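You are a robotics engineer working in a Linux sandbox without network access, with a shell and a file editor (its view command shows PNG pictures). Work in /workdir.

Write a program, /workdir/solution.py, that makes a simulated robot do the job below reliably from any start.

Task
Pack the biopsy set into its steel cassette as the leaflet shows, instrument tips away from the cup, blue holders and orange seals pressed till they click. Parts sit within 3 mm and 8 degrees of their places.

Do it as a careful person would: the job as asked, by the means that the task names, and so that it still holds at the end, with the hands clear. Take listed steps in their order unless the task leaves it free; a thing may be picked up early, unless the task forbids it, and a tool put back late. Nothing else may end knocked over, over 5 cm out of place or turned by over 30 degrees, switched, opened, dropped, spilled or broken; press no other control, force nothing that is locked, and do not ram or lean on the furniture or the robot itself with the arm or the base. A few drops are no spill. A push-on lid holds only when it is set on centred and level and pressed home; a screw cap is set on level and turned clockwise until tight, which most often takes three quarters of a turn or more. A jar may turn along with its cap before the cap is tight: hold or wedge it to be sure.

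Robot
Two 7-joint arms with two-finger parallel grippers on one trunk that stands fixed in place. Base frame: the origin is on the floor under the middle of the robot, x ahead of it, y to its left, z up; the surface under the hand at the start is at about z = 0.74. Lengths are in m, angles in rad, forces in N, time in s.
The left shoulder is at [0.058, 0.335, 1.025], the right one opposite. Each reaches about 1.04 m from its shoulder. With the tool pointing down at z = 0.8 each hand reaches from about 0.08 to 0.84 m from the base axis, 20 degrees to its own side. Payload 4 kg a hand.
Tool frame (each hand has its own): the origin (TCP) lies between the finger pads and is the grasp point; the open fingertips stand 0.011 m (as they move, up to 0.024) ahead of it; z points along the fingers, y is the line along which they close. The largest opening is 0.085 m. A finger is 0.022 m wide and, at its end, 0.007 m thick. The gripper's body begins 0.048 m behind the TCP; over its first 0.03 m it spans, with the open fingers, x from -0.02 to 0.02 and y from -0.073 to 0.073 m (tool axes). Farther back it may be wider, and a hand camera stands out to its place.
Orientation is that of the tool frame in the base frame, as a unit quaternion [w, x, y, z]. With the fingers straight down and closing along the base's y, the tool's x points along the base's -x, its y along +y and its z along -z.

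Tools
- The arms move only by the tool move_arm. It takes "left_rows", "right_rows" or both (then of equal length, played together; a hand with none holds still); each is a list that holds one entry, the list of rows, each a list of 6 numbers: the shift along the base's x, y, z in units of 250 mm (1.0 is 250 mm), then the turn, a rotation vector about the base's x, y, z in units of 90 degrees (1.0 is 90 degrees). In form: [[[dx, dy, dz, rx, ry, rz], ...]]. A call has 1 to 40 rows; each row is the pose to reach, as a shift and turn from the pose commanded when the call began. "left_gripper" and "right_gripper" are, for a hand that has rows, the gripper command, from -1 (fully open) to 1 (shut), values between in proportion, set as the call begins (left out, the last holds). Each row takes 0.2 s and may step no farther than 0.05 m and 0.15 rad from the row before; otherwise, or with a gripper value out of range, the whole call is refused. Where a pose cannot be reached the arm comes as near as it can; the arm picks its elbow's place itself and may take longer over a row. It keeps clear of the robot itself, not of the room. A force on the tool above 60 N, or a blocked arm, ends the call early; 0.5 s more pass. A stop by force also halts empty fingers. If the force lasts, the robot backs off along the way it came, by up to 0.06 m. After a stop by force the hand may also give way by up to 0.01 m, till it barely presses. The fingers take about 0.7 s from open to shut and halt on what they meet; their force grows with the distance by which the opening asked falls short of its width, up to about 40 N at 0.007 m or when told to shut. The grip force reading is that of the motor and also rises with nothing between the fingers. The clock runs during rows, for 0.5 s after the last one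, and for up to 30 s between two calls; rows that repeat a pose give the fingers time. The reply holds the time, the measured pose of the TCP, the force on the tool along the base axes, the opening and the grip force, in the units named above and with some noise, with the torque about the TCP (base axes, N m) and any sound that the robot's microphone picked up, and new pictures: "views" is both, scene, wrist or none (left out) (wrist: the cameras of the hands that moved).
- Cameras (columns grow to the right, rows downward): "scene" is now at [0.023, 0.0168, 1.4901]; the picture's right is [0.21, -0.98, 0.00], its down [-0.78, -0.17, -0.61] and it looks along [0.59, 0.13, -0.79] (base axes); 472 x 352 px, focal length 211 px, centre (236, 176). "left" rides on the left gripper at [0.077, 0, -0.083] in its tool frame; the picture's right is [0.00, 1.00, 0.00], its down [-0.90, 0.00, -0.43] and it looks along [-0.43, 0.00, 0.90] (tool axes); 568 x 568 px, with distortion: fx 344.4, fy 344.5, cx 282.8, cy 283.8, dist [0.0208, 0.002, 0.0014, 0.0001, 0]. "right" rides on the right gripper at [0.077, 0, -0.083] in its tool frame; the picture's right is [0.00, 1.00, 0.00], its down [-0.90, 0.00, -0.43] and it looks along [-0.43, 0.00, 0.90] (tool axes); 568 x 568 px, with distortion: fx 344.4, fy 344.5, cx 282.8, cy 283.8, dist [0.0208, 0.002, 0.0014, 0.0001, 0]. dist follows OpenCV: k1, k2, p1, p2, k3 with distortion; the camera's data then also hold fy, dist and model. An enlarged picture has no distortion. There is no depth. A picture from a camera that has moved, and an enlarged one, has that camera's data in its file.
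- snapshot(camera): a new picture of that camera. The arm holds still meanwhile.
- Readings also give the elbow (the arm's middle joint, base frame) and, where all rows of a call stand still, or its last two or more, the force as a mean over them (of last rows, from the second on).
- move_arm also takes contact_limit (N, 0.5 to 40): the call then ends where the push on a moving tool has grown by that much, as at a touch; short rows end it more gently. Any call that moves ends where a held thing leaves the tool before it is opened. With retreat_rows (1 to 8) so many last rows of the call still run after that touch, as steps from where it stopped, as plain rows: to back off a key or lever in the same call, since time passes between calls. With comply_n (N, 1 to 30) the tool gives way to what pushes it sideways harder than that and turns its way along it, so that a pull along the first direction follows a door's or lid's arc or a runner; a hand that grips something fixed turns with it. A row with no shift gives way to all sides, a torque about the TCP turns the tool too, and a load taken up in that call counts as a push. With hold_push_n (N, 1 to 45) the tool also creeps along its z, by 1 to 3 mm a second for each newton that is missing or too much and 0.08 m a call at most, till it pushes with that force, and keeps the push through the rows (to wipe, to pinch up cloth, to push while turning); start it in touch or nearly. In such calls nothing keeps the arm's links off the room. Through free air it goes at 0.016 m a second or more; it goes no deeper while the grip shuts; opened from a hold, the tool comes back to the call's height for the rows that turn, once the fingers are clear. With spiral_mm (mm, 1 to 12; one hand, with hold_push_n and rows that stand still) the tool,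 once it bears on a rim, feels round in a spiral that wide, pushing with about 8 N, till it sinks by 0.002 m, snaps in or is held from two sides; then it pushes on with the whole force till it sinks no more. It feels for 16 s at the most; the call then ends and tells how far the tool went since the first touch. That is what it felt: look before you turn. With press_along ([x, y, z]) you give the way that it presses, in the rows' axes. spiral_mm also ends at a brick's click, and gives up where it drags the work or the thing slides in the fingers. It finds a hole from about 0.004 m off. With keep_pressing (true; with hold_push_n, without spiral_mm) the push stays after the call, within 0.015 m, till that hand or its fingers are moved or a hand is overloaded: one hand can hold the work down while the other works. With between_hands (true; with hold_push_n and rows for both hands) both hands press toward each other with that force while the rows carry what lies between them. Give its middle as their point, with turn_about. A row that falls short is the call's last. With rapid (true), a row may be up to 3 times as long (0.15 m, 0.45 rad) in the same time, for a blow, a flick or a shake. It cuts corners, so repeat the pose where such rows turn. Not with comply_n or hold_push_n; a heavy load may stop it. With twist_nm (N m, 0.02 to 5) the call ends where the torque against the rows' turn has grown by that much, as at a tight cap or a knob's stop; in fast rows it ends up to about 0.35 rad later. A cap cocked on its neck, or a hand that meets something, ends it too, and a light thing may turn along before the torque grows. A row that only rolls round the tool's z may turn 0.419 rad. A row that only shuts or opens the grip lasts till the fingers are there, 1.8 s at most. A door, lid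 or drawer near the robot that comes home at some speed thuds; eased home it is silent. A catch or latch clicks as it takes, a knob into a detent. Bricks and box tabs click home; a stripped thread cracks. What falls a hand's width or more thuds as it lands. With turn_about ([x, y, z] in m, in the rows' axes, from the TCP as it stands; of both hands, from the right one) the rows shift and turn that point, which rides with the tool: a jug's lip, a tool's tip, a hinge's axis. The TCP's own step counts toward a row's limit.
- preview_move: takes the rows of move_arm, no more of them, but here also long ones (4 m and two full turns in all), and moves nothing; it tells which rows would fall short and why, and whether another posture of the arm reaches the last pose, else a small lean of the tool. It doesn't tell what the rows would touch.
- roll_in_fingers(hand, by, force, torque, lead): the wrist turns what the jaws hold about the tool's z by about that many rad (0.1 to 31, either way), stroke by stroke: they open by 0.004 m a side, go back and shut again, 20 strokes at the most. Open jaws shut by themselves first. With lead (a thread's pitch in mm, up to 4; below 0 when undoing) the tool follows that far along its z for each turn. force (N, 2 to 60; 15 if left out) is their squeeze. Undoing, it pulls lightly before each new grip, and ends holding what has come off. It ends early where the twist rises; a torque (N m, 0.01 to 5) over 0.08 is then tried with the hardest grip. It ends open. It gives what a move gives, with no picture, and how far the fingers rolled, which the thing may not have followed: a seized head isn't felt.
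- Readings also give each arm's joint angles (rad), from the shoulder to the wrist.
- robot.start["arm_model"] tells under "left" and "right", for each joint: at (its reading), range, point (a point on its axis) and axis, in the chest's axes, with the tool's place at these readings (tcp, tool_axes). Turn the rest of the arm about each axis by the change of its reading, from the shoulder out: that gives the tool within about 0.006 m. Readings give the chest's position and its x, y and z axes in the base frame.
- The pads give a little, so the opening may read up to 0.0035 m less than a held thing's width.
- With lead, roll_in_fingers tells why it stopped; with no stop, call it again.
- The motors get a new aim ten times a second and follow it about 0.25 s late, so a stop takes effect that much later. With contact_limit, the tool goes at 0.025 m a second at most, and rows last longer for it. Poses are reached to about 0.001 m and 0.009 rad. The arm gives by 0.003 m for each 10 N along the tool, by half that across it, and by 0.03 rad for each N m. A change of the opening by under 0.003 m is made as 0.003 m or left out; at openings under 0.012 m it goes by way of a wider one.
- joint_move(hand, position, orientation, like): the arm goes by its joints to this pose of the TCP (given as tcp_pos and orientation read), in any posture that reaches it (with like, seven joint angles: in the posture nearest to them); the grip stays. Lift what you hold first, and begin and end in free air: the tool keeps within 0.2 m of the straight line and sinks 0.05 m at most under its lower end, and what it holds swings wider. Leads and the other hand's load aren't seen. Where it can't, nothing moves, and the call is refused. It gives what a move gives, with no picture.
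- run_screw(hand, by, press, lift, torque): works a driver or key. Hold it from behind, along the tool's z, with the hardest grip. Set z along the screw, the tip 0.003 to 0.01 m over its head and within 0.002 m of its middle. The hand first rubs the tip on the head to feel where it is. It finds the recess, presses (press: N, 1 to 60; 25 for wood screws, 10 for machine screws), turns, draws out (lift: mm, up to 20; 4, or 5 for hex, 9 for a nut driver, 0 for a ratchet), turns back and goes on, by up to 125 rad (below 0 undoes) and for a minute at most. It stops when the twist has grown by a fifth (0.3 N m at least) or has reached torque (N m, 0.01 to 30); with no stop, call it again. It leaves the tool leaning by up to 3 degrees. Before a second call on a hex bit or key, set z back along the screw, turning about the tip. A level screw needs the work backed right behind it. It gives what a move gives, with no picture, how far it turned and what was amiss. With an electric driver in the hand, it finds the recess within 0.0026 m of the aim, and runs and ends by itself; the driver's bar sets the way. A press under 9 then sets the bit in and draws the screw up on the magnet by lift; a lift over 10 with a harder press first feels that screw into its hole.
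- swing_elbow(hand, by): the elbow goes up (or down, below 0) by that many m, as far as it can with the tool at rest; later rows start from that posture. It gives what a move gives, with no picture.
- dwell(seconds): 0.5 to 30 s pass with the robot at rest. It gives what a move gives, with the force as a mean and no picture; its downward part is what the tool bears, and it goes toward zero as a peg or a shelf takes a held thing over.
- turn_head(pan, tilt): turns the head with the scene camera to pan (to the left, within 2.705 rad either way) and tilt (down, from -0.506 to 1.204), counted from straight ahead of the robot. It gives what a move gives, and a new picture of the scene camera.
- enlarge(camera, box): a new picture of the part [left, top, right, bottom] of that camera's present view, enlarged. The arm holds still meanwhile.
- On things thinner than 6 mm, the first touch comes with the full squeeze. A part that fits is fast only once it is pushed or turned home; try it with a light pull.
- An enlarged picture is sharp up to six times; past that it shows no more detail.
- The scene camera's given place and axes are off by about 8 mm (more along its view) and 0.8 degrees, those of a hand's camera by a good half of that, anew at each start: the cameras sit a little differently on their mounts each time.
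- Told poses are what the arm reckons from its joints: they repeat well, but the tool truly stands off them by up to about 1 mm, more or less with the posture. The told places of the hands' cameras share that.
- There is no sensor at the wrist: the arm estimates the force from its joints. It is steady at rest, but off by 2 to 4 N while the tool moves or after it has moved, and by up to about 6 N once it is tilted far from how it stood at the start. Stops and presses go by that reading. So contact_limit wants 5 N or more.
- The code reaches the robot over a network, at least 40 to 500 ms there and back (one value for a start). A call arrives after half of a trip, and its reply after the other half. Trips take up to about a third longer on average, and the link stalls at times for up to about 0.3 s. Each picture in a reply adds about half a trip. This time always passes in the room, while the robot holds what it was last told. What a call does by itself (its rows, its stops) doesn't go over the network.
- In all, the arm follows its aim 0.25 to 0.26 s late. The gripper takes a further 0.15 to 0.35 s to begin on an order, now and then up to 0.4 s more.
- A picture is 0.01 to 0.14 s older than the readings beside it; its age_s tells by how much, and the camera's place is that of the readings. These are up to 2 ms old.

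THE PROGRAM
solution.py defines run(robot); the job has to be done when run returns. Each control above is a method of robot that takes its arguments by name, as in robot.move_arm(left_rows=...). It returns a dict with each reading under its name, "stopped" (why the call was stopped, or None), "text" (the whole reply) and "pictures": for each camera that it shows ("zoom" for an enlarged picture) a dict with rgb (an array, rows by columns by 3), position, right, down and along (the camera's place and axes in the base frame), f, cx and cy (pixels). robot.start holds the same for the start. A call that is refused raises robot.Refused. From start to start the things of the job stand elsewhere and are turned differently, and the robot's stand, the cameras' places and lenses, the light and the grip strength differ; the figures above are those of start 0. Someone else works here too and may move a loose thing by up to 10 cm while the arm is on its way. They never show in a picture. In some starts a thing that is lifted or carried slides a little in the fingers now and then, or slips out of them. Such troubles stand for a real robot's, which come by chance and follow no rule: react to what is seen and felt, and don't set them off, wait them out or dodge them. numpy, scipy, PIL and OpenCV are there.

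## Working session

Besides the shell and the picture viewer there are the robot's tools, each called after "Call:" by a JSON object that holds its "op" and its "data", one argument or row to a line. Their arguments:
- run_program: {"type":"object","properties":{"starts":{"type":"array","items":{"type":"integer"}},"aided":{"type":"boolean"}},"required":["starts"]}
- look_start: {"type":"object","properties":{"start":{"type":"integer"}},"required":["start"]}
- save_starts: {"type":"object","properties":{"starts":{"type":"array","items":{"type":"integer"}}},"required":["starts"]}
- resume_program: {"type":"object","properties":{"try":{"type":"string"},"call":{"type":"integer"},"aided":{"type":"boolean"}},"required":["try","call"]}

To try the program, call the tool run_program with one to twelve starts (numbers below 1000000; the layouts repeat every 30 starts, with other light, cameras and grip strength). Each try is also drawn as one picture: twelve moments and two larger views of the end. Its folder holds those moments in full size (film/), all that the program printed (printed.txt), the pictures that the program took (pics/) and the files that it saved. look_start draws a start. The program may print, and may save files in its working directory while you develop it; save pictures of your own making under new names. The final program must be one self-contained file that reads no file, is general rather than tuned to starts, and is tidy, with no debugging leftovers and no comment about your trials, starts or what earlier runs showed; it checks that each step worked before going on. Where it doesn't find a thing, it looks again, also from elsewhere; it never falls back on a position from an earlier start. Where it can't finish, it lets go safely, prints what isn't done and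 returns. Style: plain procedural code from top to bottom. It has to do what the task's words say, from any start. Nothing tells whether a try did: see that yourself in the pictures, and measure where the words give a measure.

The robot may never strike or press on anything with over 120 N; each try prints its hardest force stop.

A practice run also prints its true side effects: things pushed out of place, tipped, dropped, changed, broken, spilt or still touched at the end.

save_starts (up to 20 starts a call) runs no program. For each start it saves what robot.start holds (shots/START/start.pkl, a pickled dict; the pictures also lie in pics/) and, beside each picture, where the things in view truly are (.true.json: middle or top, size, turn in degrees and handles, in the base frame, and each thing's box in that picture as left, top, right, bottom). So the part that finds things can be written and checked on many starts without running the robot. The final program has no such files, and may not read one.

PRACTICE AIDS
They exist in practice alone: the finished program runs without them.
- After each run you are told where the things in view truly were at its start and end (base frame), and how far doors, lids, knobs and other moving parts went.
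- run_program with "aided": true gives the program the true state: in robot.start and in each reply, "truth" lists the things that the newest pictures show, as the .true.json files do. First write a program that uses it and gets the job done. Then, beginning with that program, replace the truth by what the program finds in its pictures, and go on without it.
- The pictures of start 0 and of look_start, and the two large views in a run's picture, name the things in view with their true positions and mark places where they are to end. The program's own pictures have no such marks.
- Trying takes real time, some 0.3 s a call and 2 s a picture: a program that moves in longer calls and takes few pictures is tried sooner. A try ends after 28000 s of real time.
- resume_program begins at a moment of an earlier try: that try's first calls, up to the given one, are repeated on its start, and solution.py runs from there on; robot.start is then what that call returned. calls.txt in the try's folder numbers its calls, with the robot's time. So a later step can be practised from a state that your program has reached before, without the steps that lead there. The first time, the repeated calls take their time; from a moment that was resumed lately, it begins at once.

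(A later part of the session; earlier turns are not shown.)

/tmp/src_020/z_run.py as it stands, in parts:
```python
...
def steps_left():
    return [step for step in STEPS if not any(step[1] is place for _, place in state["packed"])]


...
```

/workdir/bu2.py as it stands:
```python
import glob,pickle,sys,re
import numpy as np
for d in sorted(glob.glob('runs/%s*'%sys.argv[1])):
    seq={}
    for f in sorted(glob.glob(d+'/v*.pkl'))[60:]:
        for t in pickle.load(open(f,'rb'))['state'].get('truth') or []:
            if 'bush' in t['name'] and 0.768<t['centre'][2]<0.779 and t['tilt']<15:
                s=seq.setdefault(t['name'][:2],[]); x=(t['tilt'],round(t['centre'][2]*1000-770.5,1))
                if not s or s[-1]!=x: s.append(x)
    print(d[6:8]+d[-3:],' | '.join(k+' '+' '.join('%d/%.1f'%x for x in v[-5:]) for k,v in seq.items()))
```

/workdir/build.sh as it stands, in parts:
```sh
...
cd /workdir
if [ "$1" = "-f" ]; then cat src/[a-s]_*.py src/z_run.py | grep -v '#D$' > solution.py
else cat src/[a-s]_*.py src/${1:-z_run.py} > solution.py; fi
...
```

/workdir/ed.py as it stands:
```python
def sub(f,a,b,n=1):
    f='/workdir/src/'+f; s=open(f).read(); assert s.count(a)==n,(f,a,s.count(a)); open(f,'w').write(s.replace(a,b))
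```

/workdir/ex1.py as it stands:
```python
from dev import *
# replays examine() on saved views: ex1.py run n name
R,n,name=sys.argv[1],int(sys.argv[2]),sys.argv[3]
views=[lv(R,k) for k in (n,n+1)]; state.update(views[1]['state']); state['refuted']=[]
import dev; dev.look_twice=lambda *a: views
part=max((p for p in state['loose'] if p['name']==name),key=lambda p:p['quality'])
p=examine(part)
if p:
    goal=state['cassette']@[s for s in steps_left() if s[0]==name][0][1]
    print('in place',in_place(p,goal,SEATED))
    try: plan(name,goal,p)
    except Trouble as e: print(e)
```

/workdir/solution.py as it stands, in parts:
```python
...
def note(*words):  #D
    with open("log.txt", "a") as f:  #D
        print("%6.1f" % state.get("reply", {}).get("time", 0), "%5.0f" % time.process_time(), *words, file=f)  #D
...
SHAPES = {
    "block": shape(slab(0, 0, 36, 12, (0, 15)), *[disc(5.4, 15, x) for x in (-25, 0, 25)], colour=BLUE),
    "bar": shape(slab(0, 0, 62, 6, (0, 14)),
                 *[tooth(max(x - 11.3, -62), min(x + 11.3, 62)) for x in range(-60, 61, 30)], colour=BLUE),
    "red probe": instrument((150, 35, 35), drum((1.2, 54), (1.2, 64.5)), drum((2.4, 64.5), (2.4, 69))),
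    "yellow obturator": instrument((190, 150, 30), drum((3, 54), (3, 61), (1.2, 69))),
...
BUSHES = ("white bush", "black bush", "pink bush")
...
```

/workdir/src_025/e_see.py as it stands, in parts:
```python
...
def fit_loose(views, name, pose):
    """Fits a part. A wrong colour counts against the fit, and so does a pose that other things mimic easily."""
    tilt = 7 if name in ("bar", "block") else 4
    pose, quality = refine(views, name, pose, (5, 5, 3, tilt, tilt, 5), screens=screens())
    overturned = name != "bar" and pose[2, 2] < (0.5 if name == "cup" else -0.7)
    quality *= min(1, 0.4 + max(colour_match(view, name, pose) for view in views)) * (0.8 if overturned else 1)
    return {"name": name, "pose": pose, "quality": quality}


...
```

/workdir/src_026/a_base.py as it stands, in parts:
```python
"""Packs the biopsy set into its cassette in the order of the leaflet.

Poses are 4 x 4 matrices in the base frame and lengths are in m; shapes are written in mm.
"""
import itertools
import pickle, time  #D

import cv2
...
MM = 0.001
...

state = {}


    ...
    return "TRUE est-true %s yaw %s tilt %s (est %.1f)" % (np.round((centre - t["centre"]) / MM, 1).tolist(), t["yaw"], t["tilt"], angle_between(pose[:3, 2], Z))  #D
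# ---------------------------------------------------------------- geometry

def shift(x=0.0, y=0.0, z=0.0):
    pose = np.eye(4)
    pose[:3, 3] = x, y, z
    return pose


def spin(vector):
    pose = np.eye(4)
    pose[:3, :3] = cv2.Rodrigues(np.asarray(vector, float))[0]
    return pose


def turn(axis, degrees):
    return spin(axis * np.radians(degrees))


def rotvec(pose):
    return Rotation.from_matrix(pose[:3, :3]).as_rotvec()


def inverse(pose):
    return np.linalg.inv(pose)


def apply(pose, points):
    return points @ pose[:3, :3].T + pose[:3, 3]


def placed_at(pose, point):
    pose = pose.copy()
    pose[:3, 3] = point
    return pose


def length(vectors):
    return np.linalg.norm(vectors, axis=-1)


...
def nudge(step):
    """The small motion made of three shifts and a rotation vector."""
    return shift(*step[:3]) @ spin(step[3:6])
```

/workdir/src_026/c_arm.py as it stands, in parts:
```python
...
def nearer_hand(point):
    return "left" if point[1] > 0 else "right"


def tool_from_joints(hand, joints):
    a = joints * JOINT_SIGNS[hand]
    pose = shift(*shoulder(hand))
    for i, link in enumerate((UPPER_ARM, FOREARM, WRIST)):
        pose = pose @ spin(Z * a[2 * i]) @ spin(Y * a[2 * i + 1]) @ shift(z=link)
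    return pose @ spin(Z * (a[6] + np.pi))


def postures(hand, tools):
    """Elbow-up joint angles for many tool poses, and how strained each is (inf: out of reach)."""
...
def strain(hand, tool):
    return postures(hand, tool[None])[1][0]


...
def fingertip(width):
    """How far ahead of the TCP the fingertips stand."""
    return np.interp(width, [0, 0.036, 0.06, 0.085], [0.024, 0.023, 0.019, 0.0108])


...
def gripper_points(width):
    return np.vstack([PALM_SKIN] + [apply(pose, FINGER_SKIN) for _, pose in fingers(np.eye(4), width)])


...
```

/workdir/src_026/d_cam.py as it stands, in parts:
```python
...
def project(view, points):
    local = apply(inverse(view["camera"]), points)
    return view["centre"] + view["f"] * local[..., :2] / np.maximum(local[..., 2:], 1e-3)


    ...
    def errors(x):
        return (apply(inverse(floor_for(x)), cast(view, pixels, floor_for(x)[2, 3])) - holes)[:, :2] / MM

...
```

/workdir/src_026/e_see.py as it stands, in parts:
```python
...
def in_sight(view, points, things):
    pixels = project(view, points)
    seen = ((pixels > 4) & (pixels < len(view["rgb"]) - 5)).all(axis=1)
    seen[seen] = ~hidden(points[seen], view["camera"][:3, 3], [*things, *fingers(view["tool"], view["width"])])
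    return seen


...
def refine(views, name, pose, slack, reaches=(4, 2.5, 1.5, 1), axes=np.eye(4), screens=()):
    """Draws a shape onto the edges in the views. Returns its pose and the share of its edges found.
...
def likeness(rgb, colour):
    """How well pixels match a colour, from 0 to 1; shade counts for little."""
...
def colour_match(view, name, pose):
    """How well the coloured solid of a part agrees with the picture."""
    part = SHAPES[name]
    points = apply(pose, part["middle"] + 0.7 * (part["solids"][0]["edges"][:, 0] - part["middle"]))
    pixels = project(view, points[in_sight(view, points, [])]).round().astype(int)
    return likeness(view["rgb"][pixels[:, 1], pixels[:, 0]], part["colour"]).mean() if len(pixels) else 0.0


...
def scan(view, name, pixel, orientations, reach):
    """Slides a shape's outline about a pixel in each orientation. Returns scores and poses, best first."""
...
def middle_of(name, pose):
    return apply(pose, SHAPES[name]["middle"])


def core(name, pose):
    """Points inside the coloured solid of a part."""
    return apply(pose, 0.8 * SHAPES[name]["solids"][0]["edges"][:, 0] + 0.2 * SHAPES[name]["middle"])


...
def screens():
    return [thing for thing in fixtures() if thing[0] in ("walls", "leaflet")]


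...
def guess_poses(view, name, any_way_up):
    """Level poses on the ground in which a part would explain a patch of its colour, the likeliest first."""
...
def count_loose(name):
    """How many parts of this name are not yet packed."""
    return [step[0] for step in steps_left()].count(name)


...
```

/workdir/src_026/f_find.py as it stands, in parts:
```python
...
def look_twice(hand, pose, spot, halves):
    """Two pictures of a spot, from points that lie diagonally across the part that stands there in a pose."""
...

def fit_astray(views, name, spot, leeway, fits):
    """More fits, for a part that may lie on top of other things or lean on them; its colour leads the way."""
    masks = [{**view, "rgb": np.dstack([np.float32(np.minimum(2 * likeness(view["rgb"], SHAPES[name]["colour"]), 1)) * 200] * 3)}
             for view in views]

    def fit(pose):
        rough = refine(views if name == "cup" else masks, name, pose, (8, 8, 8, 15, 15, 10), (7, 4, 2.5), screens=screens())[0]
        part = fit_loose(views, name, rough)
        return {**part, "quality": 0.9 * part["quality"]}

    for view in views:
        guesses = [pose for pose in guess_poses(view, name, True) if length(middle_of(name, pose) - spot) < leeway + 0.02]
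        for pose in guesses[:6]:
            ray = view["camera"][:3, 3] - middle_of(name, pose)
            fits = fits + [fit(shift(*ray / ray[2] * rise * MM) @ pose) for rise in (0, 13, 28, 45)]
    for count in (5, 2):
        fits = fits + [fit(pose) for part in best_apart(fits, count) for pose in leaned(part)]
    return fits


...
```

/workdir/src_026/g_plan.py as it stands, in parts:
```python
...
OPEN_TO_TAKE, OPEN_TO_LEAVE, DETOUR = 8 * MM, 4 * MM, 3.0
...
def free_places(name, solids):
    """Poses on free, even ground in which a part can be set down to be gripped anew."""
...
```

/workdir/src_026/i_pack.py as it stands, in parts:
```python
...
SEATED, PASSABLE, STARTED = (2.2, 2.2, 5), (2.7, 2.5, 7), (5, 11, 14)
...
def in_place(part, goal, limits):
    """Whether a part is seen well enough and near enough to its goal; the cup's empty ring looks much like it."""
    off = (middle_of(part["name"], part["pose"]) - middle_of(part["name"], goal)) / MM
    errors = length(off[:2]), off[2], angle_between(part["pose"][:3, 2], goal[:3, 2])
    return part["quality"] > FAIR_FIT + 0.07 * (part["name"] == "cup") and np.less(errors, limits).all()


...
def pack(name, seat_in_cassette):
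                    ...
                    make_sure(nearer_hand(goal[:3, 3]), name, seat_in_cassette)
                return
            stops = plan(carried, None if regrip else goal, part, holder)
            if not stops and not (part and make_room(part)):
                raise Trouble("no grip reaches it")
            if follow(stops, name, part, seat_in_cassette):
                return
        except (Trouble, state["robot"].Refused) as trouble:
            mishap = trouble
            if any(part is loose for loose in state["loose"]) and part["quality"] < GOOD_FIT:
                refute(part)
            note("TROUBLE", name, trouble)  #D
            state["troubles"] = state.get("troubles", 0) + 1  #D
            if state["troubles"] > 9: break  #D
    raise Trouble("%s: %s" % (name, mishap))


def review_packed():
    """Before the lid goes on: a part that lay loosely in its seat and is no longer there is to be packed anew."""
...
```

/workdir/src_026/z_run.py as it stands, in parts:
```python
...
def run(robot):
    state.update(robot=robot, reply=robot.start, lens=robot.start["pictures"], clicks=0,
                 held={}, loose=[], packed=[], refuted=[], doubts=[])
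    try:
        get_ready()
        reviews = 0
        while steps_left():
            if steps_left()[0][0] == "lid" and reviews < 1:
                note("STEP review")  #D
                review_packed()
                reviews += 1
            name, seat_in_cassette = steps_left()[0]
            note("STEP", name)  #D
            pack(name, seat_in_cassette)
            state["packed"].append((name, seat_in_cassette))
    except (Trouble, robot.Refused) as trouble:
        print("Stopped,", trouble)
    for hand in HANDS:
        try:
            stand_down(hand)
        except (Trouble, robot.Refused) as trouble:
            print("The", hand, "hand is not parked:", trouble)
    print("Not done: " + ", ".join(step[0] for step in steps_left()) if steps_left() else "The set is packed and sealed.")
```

```bash
cd /workdir && python3 sm.py 026 | cut -c1-200 | head -90; python3 bu2.py 026 | tail -15 | cut -c1-200
```

```text
== runs/026_start100 The set is packed and sealed.
730.2 examine white bush 0.48/0 0.48/1 [672.7,-343.6,745.3] [71.8,62.8,-79.2] T [0.5,-0.9,0.4] tilt 90 (est 85.5)
730.2 plan white bush 6.80 87 | take right g18 1.8 | place right g18 1.9 | take right g12 0.0 | seat right g12 0.1
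  tops: bar 0.5>0.2; white 0.7>-0.5; black 1.6>-0.4; pink 1.0>-0.1
  spirals:   cpu 136
== runs/026_start101 The set is packed and sealed.
290.4 plan bar 8.80 290 | take left g38 5.6 | meeting left g38 0.0 | take right g6 0.0 | seat right g6 0.1
316.4 in hand bar 0.46 [-0.1,-0.1,2.6] [-0.0,-0.0,-0.1] T [-1.0,0.8,0.1] tilt 19 (est 30.0)
692.0 plan black bush 15.80 386 | take right g21 5.2 | place right g21 2.7 | take left g16 1.1 | place left g16 0.7 | take right g12 0.0 | seat right g12 0.0
744.1 plan black bush 4.97 79 | take left g16 1.2 | place left g16 0.7 | take right g12 0.0 | seat right g12 0.0
  tops: white 1.3>0.1; black 0.0>0.0; pink 0.0>0.0
  spirals:   cpu 136
== runs/026_start102 The set is packed and sealed.
782.5 CHECK white bush 0.87 [1.9,0.4,2.3] [-0.4,6.5,0.2] T [-0.1,-0.3,1.0] tilt 7 (est 6.5)
879.4 CHECK black bush 0.80 [1.8,0.6,2.7] [-1.3,3.2,-0.0] T [-0.1,-0.3,0.6] tilt 5 (est 3.5)
  tops: bar 0.5>-0.4; white 2.2>-0.7; black 1.5>-1.2; pink -0.6>-0.6
  spirals:   cpu 130
== runs/026_start105 The set is packed and sealed.
410.1 last look purple gauge 0.42 0.49 [1.3,0.3,0.0] [0.0,-0.0,-0.6] T [-0.5,0.8,0.2] tilt 15 (est 90.0)
792.4 plan pink bush 12.85 440 | take right g20 2.5 | place right g20 2.4 | take right g16 1.1 | place right g16 0.7 | take right g12 0.0 | seat right g12 0.0
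834.8 plan pink bush 5.00 91 | take right g16 1.2 | place right g16 0.7 | take right g12 0.0 | seat right g12 0.0
864.0 in hand pink bush 0.86 [0.5,0.3,3.3] [-0.1,0.0,-0.1] T [0.5,1.8,-0.4] tilt 5 (est 0.3)
  tops: white -0.4>-0.4; black -0.0>-0.0; pink 3.0>0.1
  spirals:   cpu 130
== runs/026_start106 The set is packed and sealed.
256.9 l [600.7,209.2,842.4] [-11.6,3.5,-11.4] w 0.0 34.4 stopped in row 6 (left hand): the held thing left the tool; the commanded pose is now the measured one
256.9 LOST bar
256.9 TROUBLE bar it slipped out of the fingers
584.8 last look green tamper 0.42 0.38 [1.0,0.3,0.0] [0.0,0.0,-0.2] T [0.6,0.8,0.2] tilt 15 (est 90.0)
1106.3 r [627.5,-143.5,847.8] [-3.5,-14.1,-14.5] w 0.024 0.0 stops so far: 1 stopped in row 12 (right hand): the held thing left the tool; the commanded pose is now the measured one
1106.3 LOST cup
1106.3 TROUBLE cup it slipped out of the fingers
  tops: bar 0.5>-0.0; white -0.5>-0.5; black -0.8>-0.8; pink -0.5>-0.5
  spirals:   cpu 142
== runs/026_start107 The set is packed and sealed.
506.9 r [453.9,234.3,815.8] [13.0,-16.0,-1.3] w 0.0 26.2 stopped in row 4 (right hand): the held thing left the tool; the commanded pose is now the measured one
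506.9 LOST purple gauge
506.9 TROUBLE purple gauge it slipped out of the fingers
  tops: bar -0.2>-0.2; white 2.9>-0.1; black 3.5>-0.1; pink -0.0>-0.0
  spirals:   cpu 159
== runs/026_start108 The set is packed and sealed.
187.8 plan block 3.71 12 | take right g7 3.1 | seat right g7 0.6
213.1 TROUBLE block the fingers missed it
222.8 plan block 4.04 13 | take right g35 0.0 | place right g35 0.1 | take right g8 0.2 | seat right g8 0.8
635.8 r [606.6,210.4,813.4] [27.4,-7.9,-1.9] w 0.0 26.2 stops so far: 2 stopped in row 4 (right hand): the held thing left the tool; the commanded pose is now the measured one
635.8 LOST green tamper
635.8 TROUBLE green tamper it slipped out of the fingers
1032.9 plan pink bush 7.18 82 | take left g17 2.2 | place left g17 1.6 | take right g13 0.0 | seat right g13 0.4
1369.3 in hand lid 0.28 [-0.0,0.1,1.2] [0.1,0.2,0.0] T [0.9,-0.3,5.1] tilt 0 (est 0.4)
  tops: bar 0.2>-0.6; white -0.5>-0.5; black -0.9>-0.9; pink -1.0>-1.0
  spirals:   cpu 147
== runs/026_start95 The set is packed and sealed.
226.5 in hand bar 0.37 [-0.2,-0.7,1.0] [-0.0,0.1,0.3] T [1.0,1.4,4.5] tilt 72 (est 59.8)
234.6 last look bar 0.24 0.34 [-0.7,0.5,-0.2] [-0.1,-0.1,0.1] T [0.3,2.0,4.3] tilt 72 (est 59.8)
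234.6 TROUBLE bar it is no longer there
234.6 plan bar 0.30 8 | place left g72 0.3
240.0 in hand bar 0.41 [0.1,-0.1,1.1] [0.1,-0.3,-0.0] T [1.2,-0.7,3.3] tilt 102 (est 89.9)
759.8 CHECK white bush 0.87 [2.4,-0.0,2.1] [0.6,7.3,0.1] T [-0.1,-0.7,0.1] tilt 8 (est 7.3)
1016.1 r [566.3,-404.5,847.9] [6.5,-14.1,42.2] w 0.0 28.2 stops so far: 3 stopped in row 6 (right hand): the held thing left the tool; the commanded pose is now the measured one
1016.1 LOST cup
1016.1 TROUBLE cup it slipped out of the fingers
  tops: bar 0.3>-0.5; bar 0.2>-0.1; white 0.9>-0.9; black 2.4>-0.1; pink -0.7>-0.7
  spirals:   cpu 127
== runs/026_start96 The set is packed and sealed.
1216.1 plan seal 10.47 551 | take right g3 1.9 | place right g3 1.6 | take right g17 2.2 | seat right g17 1.8
1321.2 plan seal 4.38 32 | take right g17 2.4 | seat right g17 2.0
  tops: bar 0.7>-0.2; white 0.9>-0.3; black -0.3>-0.3; pink -0.4>-0.4
  spirals:   cpu 123
== runs/026_start97 The set is packed and sealed.
264.3 l [555.2,193.0,860.9] [-21.0,0.6,-47.2] w 0.0 32.3 stopped in row 12 (left hand): the held thing left the tool; the commanded pose is now the measured one
264.3 LOST bar
264.3 TROUBLE bar it slipped out of the fingers
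629.5 CHECK yellow obturator 0.71 [-0.3,-2.3,-0.3] [-0.0,-0.8,-0.4] T [0.8,1.1,-1.4] tilt 45 (est 90.0)
629.5 TROUBLE yellow obturator it is not in its place
1140.5 CHECK red probe 0.73 [0.6,-1.8,-0.3] [-0.1,0.7,-0.2] T [1.1,0.2,-1.3] tilt 15 (est 90.1)
  tops: bar 1.3>0.7; white -0.7>-0.7; black 2.9>-0.3; pink -0.7>-0.7
  spirals:   cpu 137
== runs/026_start98 The set is packed and sealed.
1120.6 in hand lid 0.59 [-1.7,-0.3,2.1] [0.4,0.3,0.0] T [-1.4,-0.6,-0.6] tilt 1 (est 1.1)
1275.8 CHECK seal 0.94 [0.5,-0.1,1.9] [0.4,-0.1,0.1] T [-0.6,-0.3,-0.1] tilt 0 (est 0.4)
  tops: white 0.4>0.4; black -0.5>-0.5; pink -0.5>-0.5; seal 0.6>0.2
  spirals:   cpu 117
== runs/026_start99 The set is packed and sealed.
704.7 r [658.2,-276.0,819.0] [0.2,-7.9,-0.2] w 0.0 30.3 stops so far: 1 stopped in row 4 (right hand): the held thing left the tool; the commanded pose is now the measured one
704.7 LOST white bush
704.7 TROUBLE white bush it slipped out of the fingers
793.1 plan black bush 6.72 72 | take right g18 1.8 | place right g18 1.8 | take right g12 0.0 | seat right g12 0.0
1082.5 in hand cup 0.55 [0.7,-0.0,-0.1] [-0.2,-1.6,-0.1] T [3.0,0.5,3.3] tilt 2 (est 1.5)
1151.3 TROUBLE cup it does not go in
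1151.3 plan cup 0.01 1 | place right g13 0.0
26100 wh 4/3.5 2/0.5 | bl 4/2.5 0/0.5 | pi 2/2.5 0/0.5
26101 wh 4/2.5 3/0.5 | bl 5/3.5 0/0.5 | pi 1/0.5 0/0.5
26102 wh 7/2.5 1/0.5 | bl 5/3.5 0/0.5 | pi 3/0.5 0/-0.5 0/0.5
26105 wh 1/0.5 0/0.5 | bl 0/0.5 2/0.5 | pi 1/3.5 1/0.5
26106 wh 2/0.5 4/0.5 3/0.5 | bl 1/0.5 0/0.5 | pi 2/0.5 0/0.5
26107 wh 2/3.5 2/0.5 1/0.5 | bl 3/3.5 0/0.5 | pi 1/0.5 0/0.5
26108 wh 1/0.5 0/0.5 | bl 1/1.5 2/0.5 | pi 1/0.5 0/0.5
26t95 wh 8/2.5 1/0.5 0/0.5 | bl 2/3.5 2/0.5 | pi 1/0.5 0/0.5
26t96 wh 2/1.5 2/0.5 | bl 1/0.5 | pi 0/0.5
26t97 wh 1/0.5 0/0.5 | bl 1/3.5 0/0.5 | pi 1/0.5 0/0.5
26t98 wh 2/1.5 | bl 4/0.5 | pi 1/0.5 3/0.5
26t99 wh 1/0.5 0/0.5 | bl 3/3.5 0/0.5 | pi 3/3.5 3/0.5
```

View /workdir/runs/026_start97/film.png

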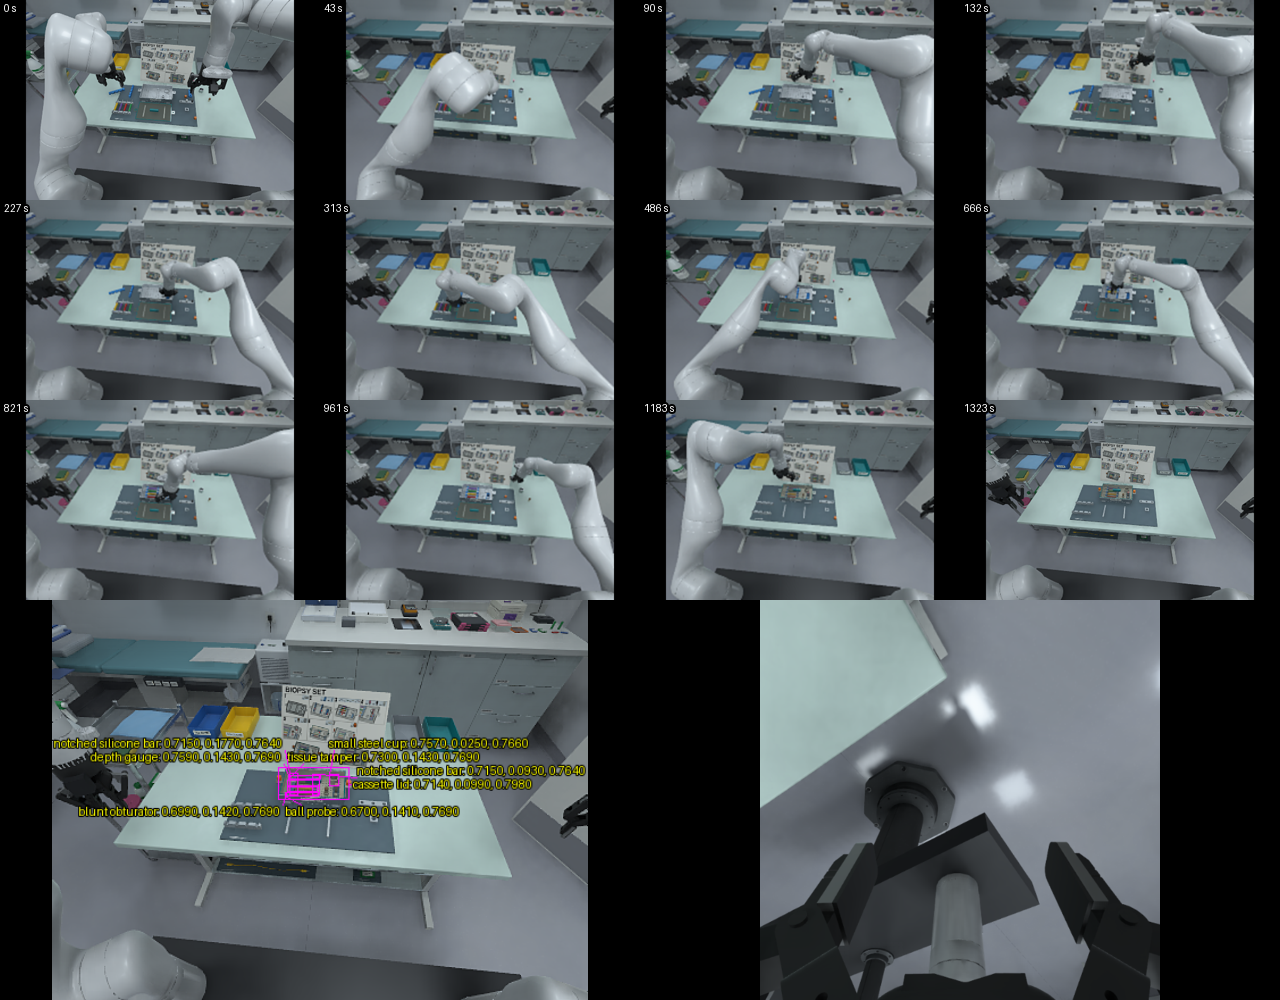

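```bash
cd /workdir && python3 - <<'E'
from ed import sub
sub('i_pack.py','''            mishap = trouble
''','''            mishap = trouble
            print("Mishap with the %s: %s" % (name, trouble))
''')
sub('z_run.py','''        reviews = 0
        while steps_left():
            if steps_left()[0][0] == "lid" and reviews < 1:
                note("STEP review")  #D
                review_packed()
                reviews += 1
''','''        reviewed = False
        while steps_left():
            if steps_left()[0][0] == "lid" and not reviewed:
                note("STEP review")  #D
                review_packed()
                reviewed = True
''')
E
./build.sh -f; python3 -m pyflakes solution.py 2>&1 | head; python3 -m pycodestyle --max-line-length=130 solution.py 2>&1 | head; awk 'length>120' solution.py | wc -l; awk '{print length}' solution.py | sort -n | tail -3; grep -n "note(\|brief(\|versus\|pickle\|truth\|open(" solution.py
python3 - <<'E'
import ast,collections,re
src=open('/workdir/solution.py').read(); t=ast.parse(src)
loads=collections.Counter(n.id for n in ast.walk(t) if isinstance(n,ast.Name) and isinstance(n.ctx,ast.Load))
for n in t.body:
    if isinstance(n,ast.FunctionDef) and not loads[n.name]: print('unused def',n.name)
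    if isinstance(n,ast.Assign):
        for m in ast.walk(n.targets[0]):
            if isinstance(m,ast.Name) and not loads[m.id]: print('unused const',m.id)
    if isinstance(n,ast.FunctionDef):
        l={m.id for m in ast.walk(n) if isinstance(m,ast.Name) and isinstance(m.ctx,ast.Load)}
        s={m.id for m in ast.walk(n) if isinstance(m,ast.Name) and isinstance(m.ctx,ast.Store)}|{a.arg for a in n.args.args}
        if s-l-{'_'}: print(n.name,'unused',s-l-{'_'})
print([src[:m.start()].count('\n') for m in re.finditer(r'\n\n\n\n',src)], [src[:m.start()].count('\n') for m in re.finditer(r'[^\n]\n\n?(def |class |# ----)',src)])
E
awk 'length>120 {print FILENAME": "FNR": "$0}' src/[a-i]_*.py src/z_run.py | grep -v '#D$'
```

```text
1683 solution.py
python3.13: No module named pyflakes
python3.13: No module named pycodestyle
27
132
133
134
unused def run
[] [24, 81, 360, 1293, 1626]
src/c_arm.py: 42:         twist, flex, roll = np.arctan2(m[1, 2], m[0, 2]), np.arccos(np.clip(m[2, 2], -1, 1)), np.arctan2(m[2, 1], -m[2, 0])
src/c_arm.py: 111:         path += [placed_at(spin(swing * share) @ last, last[:3, 3] + way * share) for share in np.arange(1, count + 1) / count]
src/c_arm.py: 211:     start, begin, end = state["aim"][hand], np.array(state["reply"][hand + "_joint angles"]), postures(hand, target[None])[0][0]
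src/c_arm.py: 214:     errors = [rotvec(pose @ inverse(tool_from_joints(hand, joints))) for pose, joints in ((start, begin), (target, end))]
src/c_arm.py: 215:     way = np.array([placed_at(spin(errors[0] * (1 - s) + errors[1] * s) @ tool_from_joints(hand, begin * (1 - s) + end * s),
src/d_cam.py: 81:         options.append((strain(hand, tool) + abs(lean - 18) / 30 + (askance / 22) ** 4 + 25 * abs(back), len(options), tool))
src/e_see.py: 74:             slopes = [((project(view, apply(lever @ nudge(step) @ inverse(lever), points)) - pixels) * normals).sum(axis=1)
src/e_see.py: 151:         a, b = ((cast(view, project(view, p), level[2, 3]) - level[:3, 3]) / cell for p in (points, points + MM * directions))
src/e_see.py: 174:     return pixels[(along > -0.215) & (along < 0.37) & in_sight(view, spots, screens())][:14 if name in ("cup", "white bush") else 6]
src/e_see.py: 187:     return cKDTree(core(*first)).query(core(*second))[0].min() < 2.5 * MM or length(middle_of(*first) - middle_of(*second)) < 11 * MM
src/e_see.py: 206:     part = {"name": name, "pose": pose, "quality": quality * min(1, 0.4 + max(colour_match(view, name, pose) for view in views))}
src/e_see.py: 219:             ranked = scan(view, name, pixel, [turn(Z, yaw) @ rest for yaw in range(0, period, step)], 0.2 * size + 6 * MM)
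src/e_see.py: 231:     found = [fit_loose([view], name, pose) for pose in guess_poses(view, name, any_way_up) if possible(name, pose, solids)]
src/e_see.py: 284:     remember([part for name in KIND if name != but and count_loose(name) for part in detect(view, name, name == any_way_up)])
src/f_find.py: 36:             if (tilt < 2.5 and above < 1.5 * MM) or quality > 0.85 * refine(views, name, pose, [0.1] * 6, (1,), screens=screens())[1]:
src/f_find.py: 71:     masks = [{**view, "rgb": np.dstack([np.float32(np.minimum(2 * likeness(view["rgb"], SHAPES[name]["colour"]), 1)) * 200] * 3)}
src/f_find.py: 75:         rough = refine(views if name == "cup" else masks, name, pose, (8, 8, 8, 15, 15, 10), (7, 4, 2.5), screens=screens())[0]
src/f_find.py: 80:         guesses = [pose for pose in guess_poses(view, name, True) if length(middle_of(name, pose) - spot) < leeway + 0.02]
src/f_find.py: 105:     views = look_twice(nearer_hand(spot), part["pose"], spot, np.maximum((0.13, 0.045 + leeway), 0.6 * SHAPES[name]["size"]))
src/g_plan.py: 60:         for x in (45, 0) for side, width in ((-90, 23), (90, 23), (180, 12)) for way in (0, 180) for lean in both_ways(FLAT_LEANS)],
src/g_plan.py: 104:     clouds = apply(giver, gripper_points(giver_width + OPEN_TO_TAKE)), apply(taker, gripper_points(taker_width + OPEN_TO_TAKE))
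src/g_plan.py: 122:             tilted = spin(part["pose"][:3, 0] * np.radians(tilt)) @ placed_at(part["pose"], 0) @ shift(*-SHAPES[name]["middle"])
src/g_plan.py: 124:     nodes += [("place", pose) for pose in free_places(name, solids)] + [("meeting", pose) for pose in MEETINGS * (name == "bar")]
src/i_pack.py: 32:     tools = {lean: placed_at(outward(hand, wanted, lean), wanted) @ shift(11 * MM, 0, -fingertip(0)) for lean in (10, 18, 26, 34)}
src/i_pack.py: 113:     fits = [refine(views, name, shift(z=rise * MM) @ goal @ lean, [3] * 6, screens=covers) for rise in (0, 4, 8) for lean in leans]
src/i_pack.py: 128:         if (home and in_place(part, goal, SEATED)) or (not hardest and name in BUSHES and in_place(part, goal, PASSABLE)):
src/z_run.py: 61:     print("Not done: " + ", ".join(step[0] for step in steps_left()) if steps_left() else "The set is packed and sealed.")
```

```bash
cd /workdir && python3 - <<'E'
from ed import sub
sub('a_base.py','''"""Packs the biopsy set into its cassette in the order of the leaflet.

''','''"""Packs the biopsy set into its cassette in the order of the leaflet.

The hand cameras are first calibrated on the holes in the cassette's floor. Then each part is found by
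fitting its shape to two pictures, gripped (and turned upright if need be), felt into its seat, pressed
home, and checked by its click or by sight.

''')
sub('a_base.py','''state = {}
''','''# What is known at the moment:
#   reply, aim, clicks            the last readings, each hand's commanded pose, the count of clicks heard
#   lens, mount, skew, balance    each hand's camera as told, and the corrections of its pose and colours
#   cassette, board, leaflet      the poses of the fixtures
#   loose, held, packed           the parts on the table, in each hand and in the cassette
#   refuted, doubts               sightings that proved false and grips that failed
state = {}
''')
sub('a_base.py','''  #D
# ---------------------------------------------------------------- geometry''','''  #D
# ---------------------------------------------------------------- geometry''')
sub('c_arm.py','''        twist, flex, roll = np.arctan2(m[1, 2], m[0, 2]), np.arccos(np.clip(m[2, 2], -1, 1)), np.arctan2(m[2, 1], -m[2, 0])
''','''        twist, roll = np.arctan2(m[1, 2], m[0, 2]), np.arctan2(m[2, 1], -m[2, 0])
        flex = np.arccos(np.clip(m[2, 2], -1, 1))
''')
sub('c_arm.py','''last[:3, 3] + way * share) for share in''','''last[:3, 3] + way * share)
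                 for share in''')
sub('c_arm.py','''    start, begin, end = state["aim"][hand], np.array(state["reply"][hand + "_joint angles"]), postures(hand, target[None])[0][0]
''','''    start = state["aim"][hand]
    begin, end = np.array(state["reply"][hand + "_joint angles"]), postures(hand, target[None])[0][0]
''')
sub('c_arm.py','''    errors = [rotvec(pose @ inverse(tool_from_joints(hand, joints))) for pose, joints in ((start, begin), (target, end))]
    way = np.array([placed_at(spin(errors[0] * (1 - s) + errors[1] * s) @ tool_from_joints(hand, begin * (1 - s) + end * s),
''','''    first, last = (rotvec(pose @ inverse(tool_from_joints(hand, joints)))
                   for pose, joints in ((start, begin), (target, end)))
    way = np.array([placed_at(spin(first * (1 - s) + last * s) @ tool_from_joints(hand, begin * (1 - s) + end * s),
''')
sub('d_cam.py','''        options.append((strain(hand, tool) + abs(lean - 18) / 30 + (askance / 22) ** 4 + 25 * abs(back), len(options), tool))
''','''        cost = strain(hand, tool) + abs(lean - 18) / 30 + (askance / 22) ** 4 + 25 * abs(back)
        options.append((cost, len(options), tool))
''')
sub('e_see.py','''            slopes = [((project(view, apply(lever @ nudge(step) @ inverse(lever), points)) - pixels) * normals).sum(axis=1)
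                      for step in np.eye(6) * 1e-5]
''','''            nudged = [apply(lever @ nudge(step) @ inverse(lever), points) for step in np.eye(6) * 1e-5]
            slopes = [((project(view, moved) - pixels) * normals).sum(axis=1) for moved in nudged]
''')
sub('e_see.py',''' - level[:3, 3]) / cell for p in (points''',''' - level[:3, 3]) / cell
                for p in (points''')
sub('e_see.py','''    return pixels[(along > -0.215) & (along < 0.37) & in_sight(view, spots, screens())][:14 if name in ("cup", "white bush") else 6]
''','''    on_table = (along > -0.215) & (along < 0.37) & in_sight(view, spots, screens())
    return pixels[on_table][:14 if name in ("cup", "white bush") else 6]
''')
sub('e_see.py','''    return cKDTree(core(*first)).query(core(*second))[0].min() < 2.5 * MM or length(middle_of(*first) - middle_of(*second)) < 11 * MM
''','''    """Whether two things, each a name and a pose, claim the same room."""
    gap = cKDTree(core(*first)).query(core(*second))[0].min()
    return gap < 2.5 * MM or length(middle_of(*first) - middle_of(*second)) < 11 * MM
''')
sub('e_see.py','''    part = {"name": name, "pose": pose, "quality": quality * min(1, 0.4 + max(colour_match(view, name, pose) for view in views))}
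''','''    quality *= min(1, 0.4 + max(colour_match(view, name, pose) for view in views))
    part = {"name": name, "pose": pose, "quality": quality}
''')
sub('e_see.py','''            ranked = scan(view, name, pixel, [turn(Z, yaw) @ rest for yaw in range(0, period, step)], 0.2 * size + 6 * MM)
''','''            orientations = [turn(Z, yaw) @ rest for yaw in range(0, period, step)]
            ranked = scan(view, name, pixel, orientations, 0.2 * size + 6 * MM)
''')
sub('e_see.py','''guess_poses(view, name, any_way_up) if possible''','''guess_poses(view, name, any_way_up)
             if possible''')
sub('e_see.py','''and count_loose(name) for part in detect''','''and count_loose(name)
              for part in detect''')
sub('f_find.py','''            if (tilt < 2.5 and above < 1.5 * MM) or quality > 0.85 * refine(views, name, pose, [0.1] * 6, (1,), screens=screens())[1]:
''','''            unsettled = refine(views, name, pose, [0.1] * 6, (1,), screens=screens())[1]
            if (tilt < 2.5 and above < 1.5 * MM) or quality > 0.85 * unsettled:
''')
sub('f_find.py','''    masks = [{**view, "rgb": np.dstack([np.float32(np.minimum(2 * likeness(view["rgb"], SHAPES[name]["colour"]), 1)) * 200] * 3)}
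             for view in views]
''','''    guides = views if name == "cup" else [colour_mask(view, name) for view in views]
''')
sub('f_find.py','''refine(views if name == "cup" else masks, name''','''refine(guides, name''')
sub('f_find.py','''def fit_astray(''','''def colour_mask(view, name):
    """The view with a part's colour bright and all else dark."""
    mask = np.float32(np.minimum(2 * likeness(view["rgb"], SHAPES[name]["colour"]), 1))
    return {**view, "rgb": np.dstack([200 * mask] * 3)}


def fit_astray(''')
sub('f_find.py','''    views = look_twice(nearer_hand(spot), part["pose"], spot, np.maximum((0.13, 0.045 + leeway), 0.6 * SHAPES[name]["size"]))
''','''    halves = np.maximum((0.13, 0.045 + leeway), 0.6 * SHAPES[name]["size"])
    views = look_twice(nearer_hand(spot), part["pose"], spot, halves)
''')
sub('g_plan.py','''(180, 12)) for way in (0, 180)''','''(180, 12))
        for way in (0, 180)''')
sub('g_plan.py','''    clouds = apply(giver, gripper_points(giver_width + OPEN_TO_TAKE)), apply(taker, gripper_points(taker_width + OPEN_TO_TAKE))
    return cKDTree(clouds[0]).query(clouds[1], distance_upper_bound=0.012)[0].min() < np.inf
''','''    giving = apply(giver, gripper_points(giver_width + OPEN_TO_TAKE))
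    taking = apply(taker, gripper_points(taker_width + OPEN_TO_TAKE))
    return cKDTree(giving).query(taking, distance_upper_bound=0.012)[0].min() < np.inf
''')
sub('g_plan.py','''            tilted = spin(part["pose"][:3, 0] * np.radians(tilt)) @ placed_at(part["pose"], 0) @ shift(*-SHAPES[name]["middle"])
''','''            tilted = placed_at(part["pose"], 0) @ turn(X, tilt) @ shift(*-SHAPES[name]["middle"])
''')
sub('g_plan.py','''free_places(name, solids)] + [("meeting"''','''free_places(name, solids)]
    nodes += [("meeting"''')
sub('i_pack.py','''-fingertip(0)) for lean in''','''-fingertip(0))
             for lean in''')
sub('i_pack.py','''screens=covers) for rise in''','''screens=covers)
            for rise in''')
sub('i_pack.py','''        if (home and in_place(part, goal, SEATED)) or (not hardest and name in BUSHES and in_place(part, goal, PASSABLE)):
            return
''','''        if home and in_place(part, goal, SEATED):
            return
        if not hardest and name in BUSHES and in_place(part, goal, PASSABLE):
            return
''')
sub('z_run.py','''    print("Not done: " + ", ".join(step[0] for step in steps_left()) if steps_left() else "The set is packed and sealed.")
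''','''    if steps_left():
        print("Not done:", ", ".join(name for name, _ in steps_left()))
    else:
        print("The set is packed and sealed.")
''')
E
./build.sh -f; awk 'length>120' solution.py; grep -n -B3 "^# -------" solution.py | cut -c1-90 | head -70
```

```text
1723 solution.py
        guesses = [pose for pose in guess_poses(view, name, True) if length(middle_of(name, pose) - spot) < leeway + 0.02]
32-    """A step did not work out and has to be tried afresh."""
33-
34-
35:# ---------------------------------------------------------------- geometry
--
89-    return shift(*step[:3]) @ spin(step[3:6])
90-
91-
92:# ---------------------------------------------------------------- shapes: unions of co
--
231-         "vial": (9.3, -1, 4.6), "cup": (5.3, -2.7, 2.6), "lid": (14, -1, 7), "seal": 
232-
233-
234:# ---------------------------------------------------------------- the arms
--
370-    return turn(Z, heading(point - shoulder(hand))) @ turn(Y, -lean) @ turn(X, sideway
371-
372-
373:# ---------------------------------------------------------------- keeping clear of th
--
485-        travel(hand, placed_at(outward(hand, spot, -5), spot))
486-
487-
488:# ---------------------------------------------------------------- the hand cameras
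--
688-            state["cassette"] = floor_for(x)
689-
690-
691:# ---------------------------------------------------------------- finding things in p
--
982-              for part in detect(view, name, name == any_way_up)])
983-
984-
985:# ---------------------------------------------------------------- looking for parts
--
1136-    raise Trouble("it is nowhere to be seen")
1137-
1138-
1139:# ---------------------------------------------------------------- choosing grips
--
1324-            return stops
1325-
1326-
1327:# ---------------------------------------------------------------- handling parts
--
1452-    let_go(hand, way_in(tool))
1453-
1454-
1455:# ---------------------------------------------------------------- packing
--
1661-                state["loose"].append({**part, "quality": 1})
1662-
1663-
1664:# ---------------------------------------------------------------- the job
```

```bash
cd /workdir && python3 - <<'E'
from ed import sub
sub('f_find.py','''guess_poses(view, name, True) if length''','''guess_poses(view, name, True)
                   if length''')
sub('z_run.py','''    except (Trouble, robot.Refused) as trouble:
        print("Stopped,", trouble)
''','''    except Exception as trouble:
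        print("Stopped,", trouble)
''')
E
./build.sh -f; awk 'length>120' solution.py; sed -n 1,34p solution.py; sed -n 1080,1140p solution.py; sed -n 1596,1730p solution.py; python3 ex1.py 025_start78 95 "red probe"; python3 ex1.py 026_start108 26 block | tail -1; grep -m1 "plan block" runs/026_start108/log.txt
```

```text
1724 solution.py
"""Packs the biopsy set into its cassette in the order of the leaflet.

The hand cameras are first calibrated on the holes in the cassette's floor. Then each part is found by
fitting its shape to two pictures, gripped (and turned upright if need be), felt into its seat, pressed
home, and checked by its click or by sight.

Poses are 4 x 4 matrices in the base frame and lengths are in m; shapes are written in mm.
"""
import itertools

import cv2
import numpy as np
from scipy.optimize import least_squares
from scipy.spatial import ConvexHull, cKDTree
from scipy.spatial.transform import Rotation

MM = 0.001
X, Y, Z = np.eye(3)
HANDS = ("left", "right")
SIDE = {"left": 1, "right": -1}

# What is known at the moment:
#   reply, aim, clicks            the last readings, each hand's commanded pose, the count of clicks heard
#   lens, mount, skew, balance    each hand's camera as told, and the corrections of its pose and colours
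#   cassette, board, leaflet      the poses of the fixtures
#   loose, held, packed           the parts on the table, in each hand and in the cassette
#   refuted, doubts               sightings that proved false and grips that failed
state = {}


class Trouble(Exception):
    """A step did not work out and has to be tried afresh."""


    """Whether the end of a seal that is closed in this pose is dark in the middle."""
    end = rectify(view, view["rgb"][..., 0], pose @ shift(z=17 * MM), 6 * MM, MM)
    return end[4:9, 4:9].mean() < 0.8 * np.median([end[0, 6], end[12, 6], end[6, 0], end[6, 12]])


def examine(part):
    """Looks at a part's place from two sides. Returns the part with its exact pose, or None if it is not there."""
    name, spot, leeway = part["name"], middle_of(part["name"], part["pose"]), part.get("leeway", 0.025)
    solids = obstacles(fixtures() + packed_things())

    def best_of(fits):
        credible = [fit for fit in fits if possible(name, fit["pose"], solids) and not is_refuted(fit)]
        return max(credible, key=lambda fit: (fit["quality"] > POOR_FIT, fit["quality"] - 0.1 * in_cassette(fit)),
                   default={**part, "quality": 0})

    halves = np.maximum((0.13, 0.045 + leeway), 0.6 * SHAPES[name]["size"])
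    views = look_twice(nearer_hand(spot), part["pose"], spot, halves)
    guesses = [part["pose"]] + [guess["pose"] for view in views for guess in detect(view, name, any_way_up=True)]
    guesses += [state["cassette"] @ place for wanted, place in steps_left() if wanted == name]
    fits = [fit_loose(views, name, shift(z=rise) @ guess) for guess in guesses for rise in (0, 7 * MM)
            if length(middle_of(name, guess) - spot) < leeway]
    best = best_of(fits)
    if best["quality"] < GOOD_FIT:
        best = best_of(fit_astray(views, name, spot, leeway, fits))
    if best["quality"] < POOR_FIT:
        refute(part)
        take_stock(views[0])
        return None
    forget(part)
    if name == "seal" and best["pose"][2, 2] > 0.7 and all(shows_bore(view, best["pose"]) for view in views):
        best["pose"] = best["pose"] @ shift(z=17 * MM) @ INVERTED
    best = settle(views, best)
    remember([{**best, "quality": 2, "examined": True}])
    take_stock(views[0], but=name)
    found = state["loose"][0]
    found["quality"] = best["quality"]
    return found if length(middle_of(name, best["pose"]) - spot) < 0.04 else examine(found)


def locate(name):
    """Finds a loose part: where it was last seen, else round that place, else all over the table."""
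    for offsets in ((0, 0), (0.05, -0.13), (-0.03, 0.13)):
        for attempt in range(4):
            part = max((part for part in state["loose"] if part["name"] == name), default=None,
                       key=lambda part: part["quality"] + in_cassette(part))
            found = part and examine(part)
            if found:
                return found
            if part and attempt == 0:
                spot = middle_of(name, part["pose"])
                take_stock(photo_from(nearer_hand(spot), spot + [-0.06, 0, 0.36], spot, 0.18), any_way_up=name)
        for hand in HANDS:
            for view in look_round(hand, *offsets):
                take_stock(view, any_way_up=name)
    doubted, state["refuted"] = state["refuted"], []
    state["loose"] = [part for part in state["loose"] if part["name"] != name]
    remember([part for part in doubted if part["name"] == name and part.get("examined")])
    raise Trouble("it is nowhere to be seen")


# ---------------------------------------------------------------- choosing grips
            pick(hand, part, pose, number)
        elif action == "meeting":
            hand_over(hand, pose, *stops[i + 1][2:])
        elif action == "place":
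            set_down(hand, pose)
            return False
        elif action == "seat":
            heard = state["clicks"]
            insert(hand, inverse(state["cassette"]) @ pose)
            if name not in CLICKING or state["clicks"] <= heard:
                make_sure(hand, name, seat_in_cassette)
            return True


def make_room(part):
    """Takes a loose part that lies hard by this one to a free place; tells whether there was one."""
    outline_points = cKDTree(apply(part["pose"], SHAPES[part["name"]]["edges"][:, 0]))
    nearness = [(outline_points.query(apply(loose["pose"], SHAPES[loose["name"]]["edges"][:, 0]))[0].min(), i)
                for i, loose in enumerate(state["loose"]) if loose is not part]
    neighbour = nearness and min(nearness)[0] < 0.025 and examine(state["loose"][min(nearness)[1]])
    stops = neighbour and plan(neighbour["name"], None, neighbour)
    if stops:
        follow(stops, neighbour["name"], neighbour, None)
    return bool(stops)


def pack(name, seat_in_cassette):
    """Does one step of the leaflet. After a mishap it sets the part down, finds it again and starts afresh.

    A bush that sticks in its hole is only pressed again: a pull would lift the cassette.
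    """
    state["doubts"], mishap, regrip = [], "it was only moved about", False
    for _ in range(12):
        holder, part = next(iter(state["held"]), None), None
        carried = state["held"][holder]["name"] if holder else name
        regrip = holder and (carried != name or not regrip)
        try:
            part = None if holder else locate(name)
            goal = state["cassette"] @ seat_in_cassette
            if part and name not in CLICKING and in_place(part, goal, STARTED if name in BUSHES else SEATED):
                forget(part)
                if name in BUSHES:
                    make_sure(nearer_hand(goal[:3, 3]), name, seat_in_cassette)
                return
            stops = plan(carried, None if regrip else goal, part, holder)
            if not stops and not (part and make_room(part)):
                raise Trouble("no grip reaches it")
            if follow(stops, name, part, seat_in_cassette):
                return
        except (Trouble, state["robot"].Refused) as trouble:
            mishap = trouble
            print("Mishap with the %s: %s" % (name, trouble))
            if any(part is loose for loose in state["loose"]) and part["quality"] < GOOD_FIT:
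                refute(part)
    raise Trouble("%s: %s" % (name, mishap))


def review_packed():
    """Before the lid goes on: a part that lay loosely in its seat and is no longer there is to be packed anew."""
    centre = state["cassette"][:3, 3]
    views = view_cassette(nearer_hand(centre), centre, 0.13)
    for name, goal in packed_things():
        if name not in PUSH_FITS:
            part = fit_seated(views, name, goal)
            if not in_place(part, goal, PASSABLE):
                state["packed"] = [thing for thing in state["packed"] if thing[0] != name]
                state["loose"].append({**part, "quality": 1})


# ---------------------------------------------------------------- the job

def get_ready():
    """Calibrates both hand cameras on the cassette and takes stock of the table."""
    state["aim"] = {hand: tool_pose(hand) for hand in HANDS}
    state["mount"] = {hand: inverse(tool_pose(hand)) @ told_camera(state["lens"][hand]) for hand in HANDS}
    state["skew"] = {hand: np.eye(4) for hand in HANDS}
    state["balance"] = {hand: np.ones(3, np.float32) for hand in HANDS}
    state["cassette"] = find_cassette("left")
    views = []
    for hand in HANDS:
        state["board"] = state["cassette"] @ shift(-0.08, 0, -FLOOR_HEIGHT)
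        state["leaflet"] = state["board"] @ shift(0.185) @ LEAFLET_SLANT @ np.diag([1, 1.3, 1, 1])
        park(other(hand))
        calibrate(hand)
        state["board"] = state["cassette"] @ shift(-0.08, 0, -FLOOR_HEIGHT)
        views += look_round(hand)
    state["board"] = refine(views, "board", state["board"], (2, 2, 0.3, 0.01, 0.01, 1), screens=screens())[0]
    find_leaflet(views[::4])
    remember([part for view in views for name in KIND for part in detect(view, name)])


def stand_down(hand):
    """Sets down what a hand still holds and takes the hand out of the way."""
    if hand in state["held"]:
        try:
            stops = plan(state["held"][hand]["name"], None, holder=hand)
            if len(stops) != 1:
                raise Trouble("no free place in reach")
            set_down(hand, stops[0][3])
        except Trouble:
            advance(hand, tool_pose(hand)[:3, 3] * [1, 1, 0] + TABLE_HEIGHT * Z)
            let_go(hand, -Z)
    park(hand)


def run(robot):
    state.update(robot=robot, reply=robot.start, lens=robot.start["pictures"], clicks=0,
                 held={}, loose=[], packed=[], refuted=[], doubts=[])
    try:
        get_ready()
        reviewed = False
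        while steps_left():
            if steps_left()[0][0] == "lid" and not reviewed:
                review_packed()
                reviewed = True
            name, seat_in_cassette = steps_left()[0]
            pack(name, seat_in_cassette)
            state["packed"].append((name, seat_in_cassette))
    except Exception as trouble:
        print("Stopped,", trouble)
    for hand in HANDS:
        try:
            stand_down(hand)
        except (Trouble, robot.Refused) as trouble:
            print("The", hand, "hand is not parked:", trouble)
    if steps_left():
        print("Not done:", ", ".join(name for name, _ in steps_left()))
    else:
        print("The set is packed and sealed.")
examine red probe 0.07/0 0.56/1 [631.9, 216.1, 768.2] [6.6, 72.1, 38.5] TRUE est-true [0.7, -0.9, -0.3] yaw -163.0 tilt 27 (est 70.8)
settled [631.9, 216.1, 768.2] [6.6, 72.1, 38.5] TRUE est-true [0.7, -0.9, -0.3] yaw -163.0 tilt 27 (est 70.8)
stock red probe 2.00 [632, 216, 768]; seal 0.95 [498, 65, 748]; white bush 0.90 [749, -174, 768]; seal 0.89 [785, -308, 747]; vial 0.88 [590, -193, 774]; lid 0.82 [602, 49, 767]; pink bush 0.75 [490, -221, 744]; black bush 0.61 [715, -249, 761]; cup 0.59 [500, -163,
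in place False
plan red probe 1.32 59 | take left g7 0.4 [629, 231, 784, 15, -67, -165] | seat left g7 0.9 [721, 91, 790, -13, -13, -89]
plan block 3.71 12 | take right g7 3.1 [777, -222, 786, 4, -22, 93] | seat right g7 0.6 [735, -36, 786, 0, -16, 0]
 187.8    57 plan block 3.71 12 | take right g7 3.1 [777, -222, 786, 4, -22, 93] | seat right g7 0.6 [735, -36, 786, 0, -16, 0]
```

```bash
cd /workdir && cp solution.py final_candidate.py && sed -i 's/^P_DROP, P_SLIDE = .*/P_DROP, P_SLIDE = 0.45, 0.0/' src/t_drop.py && ./build.sh t_drop.py
```

```text
1791 solution.py
```

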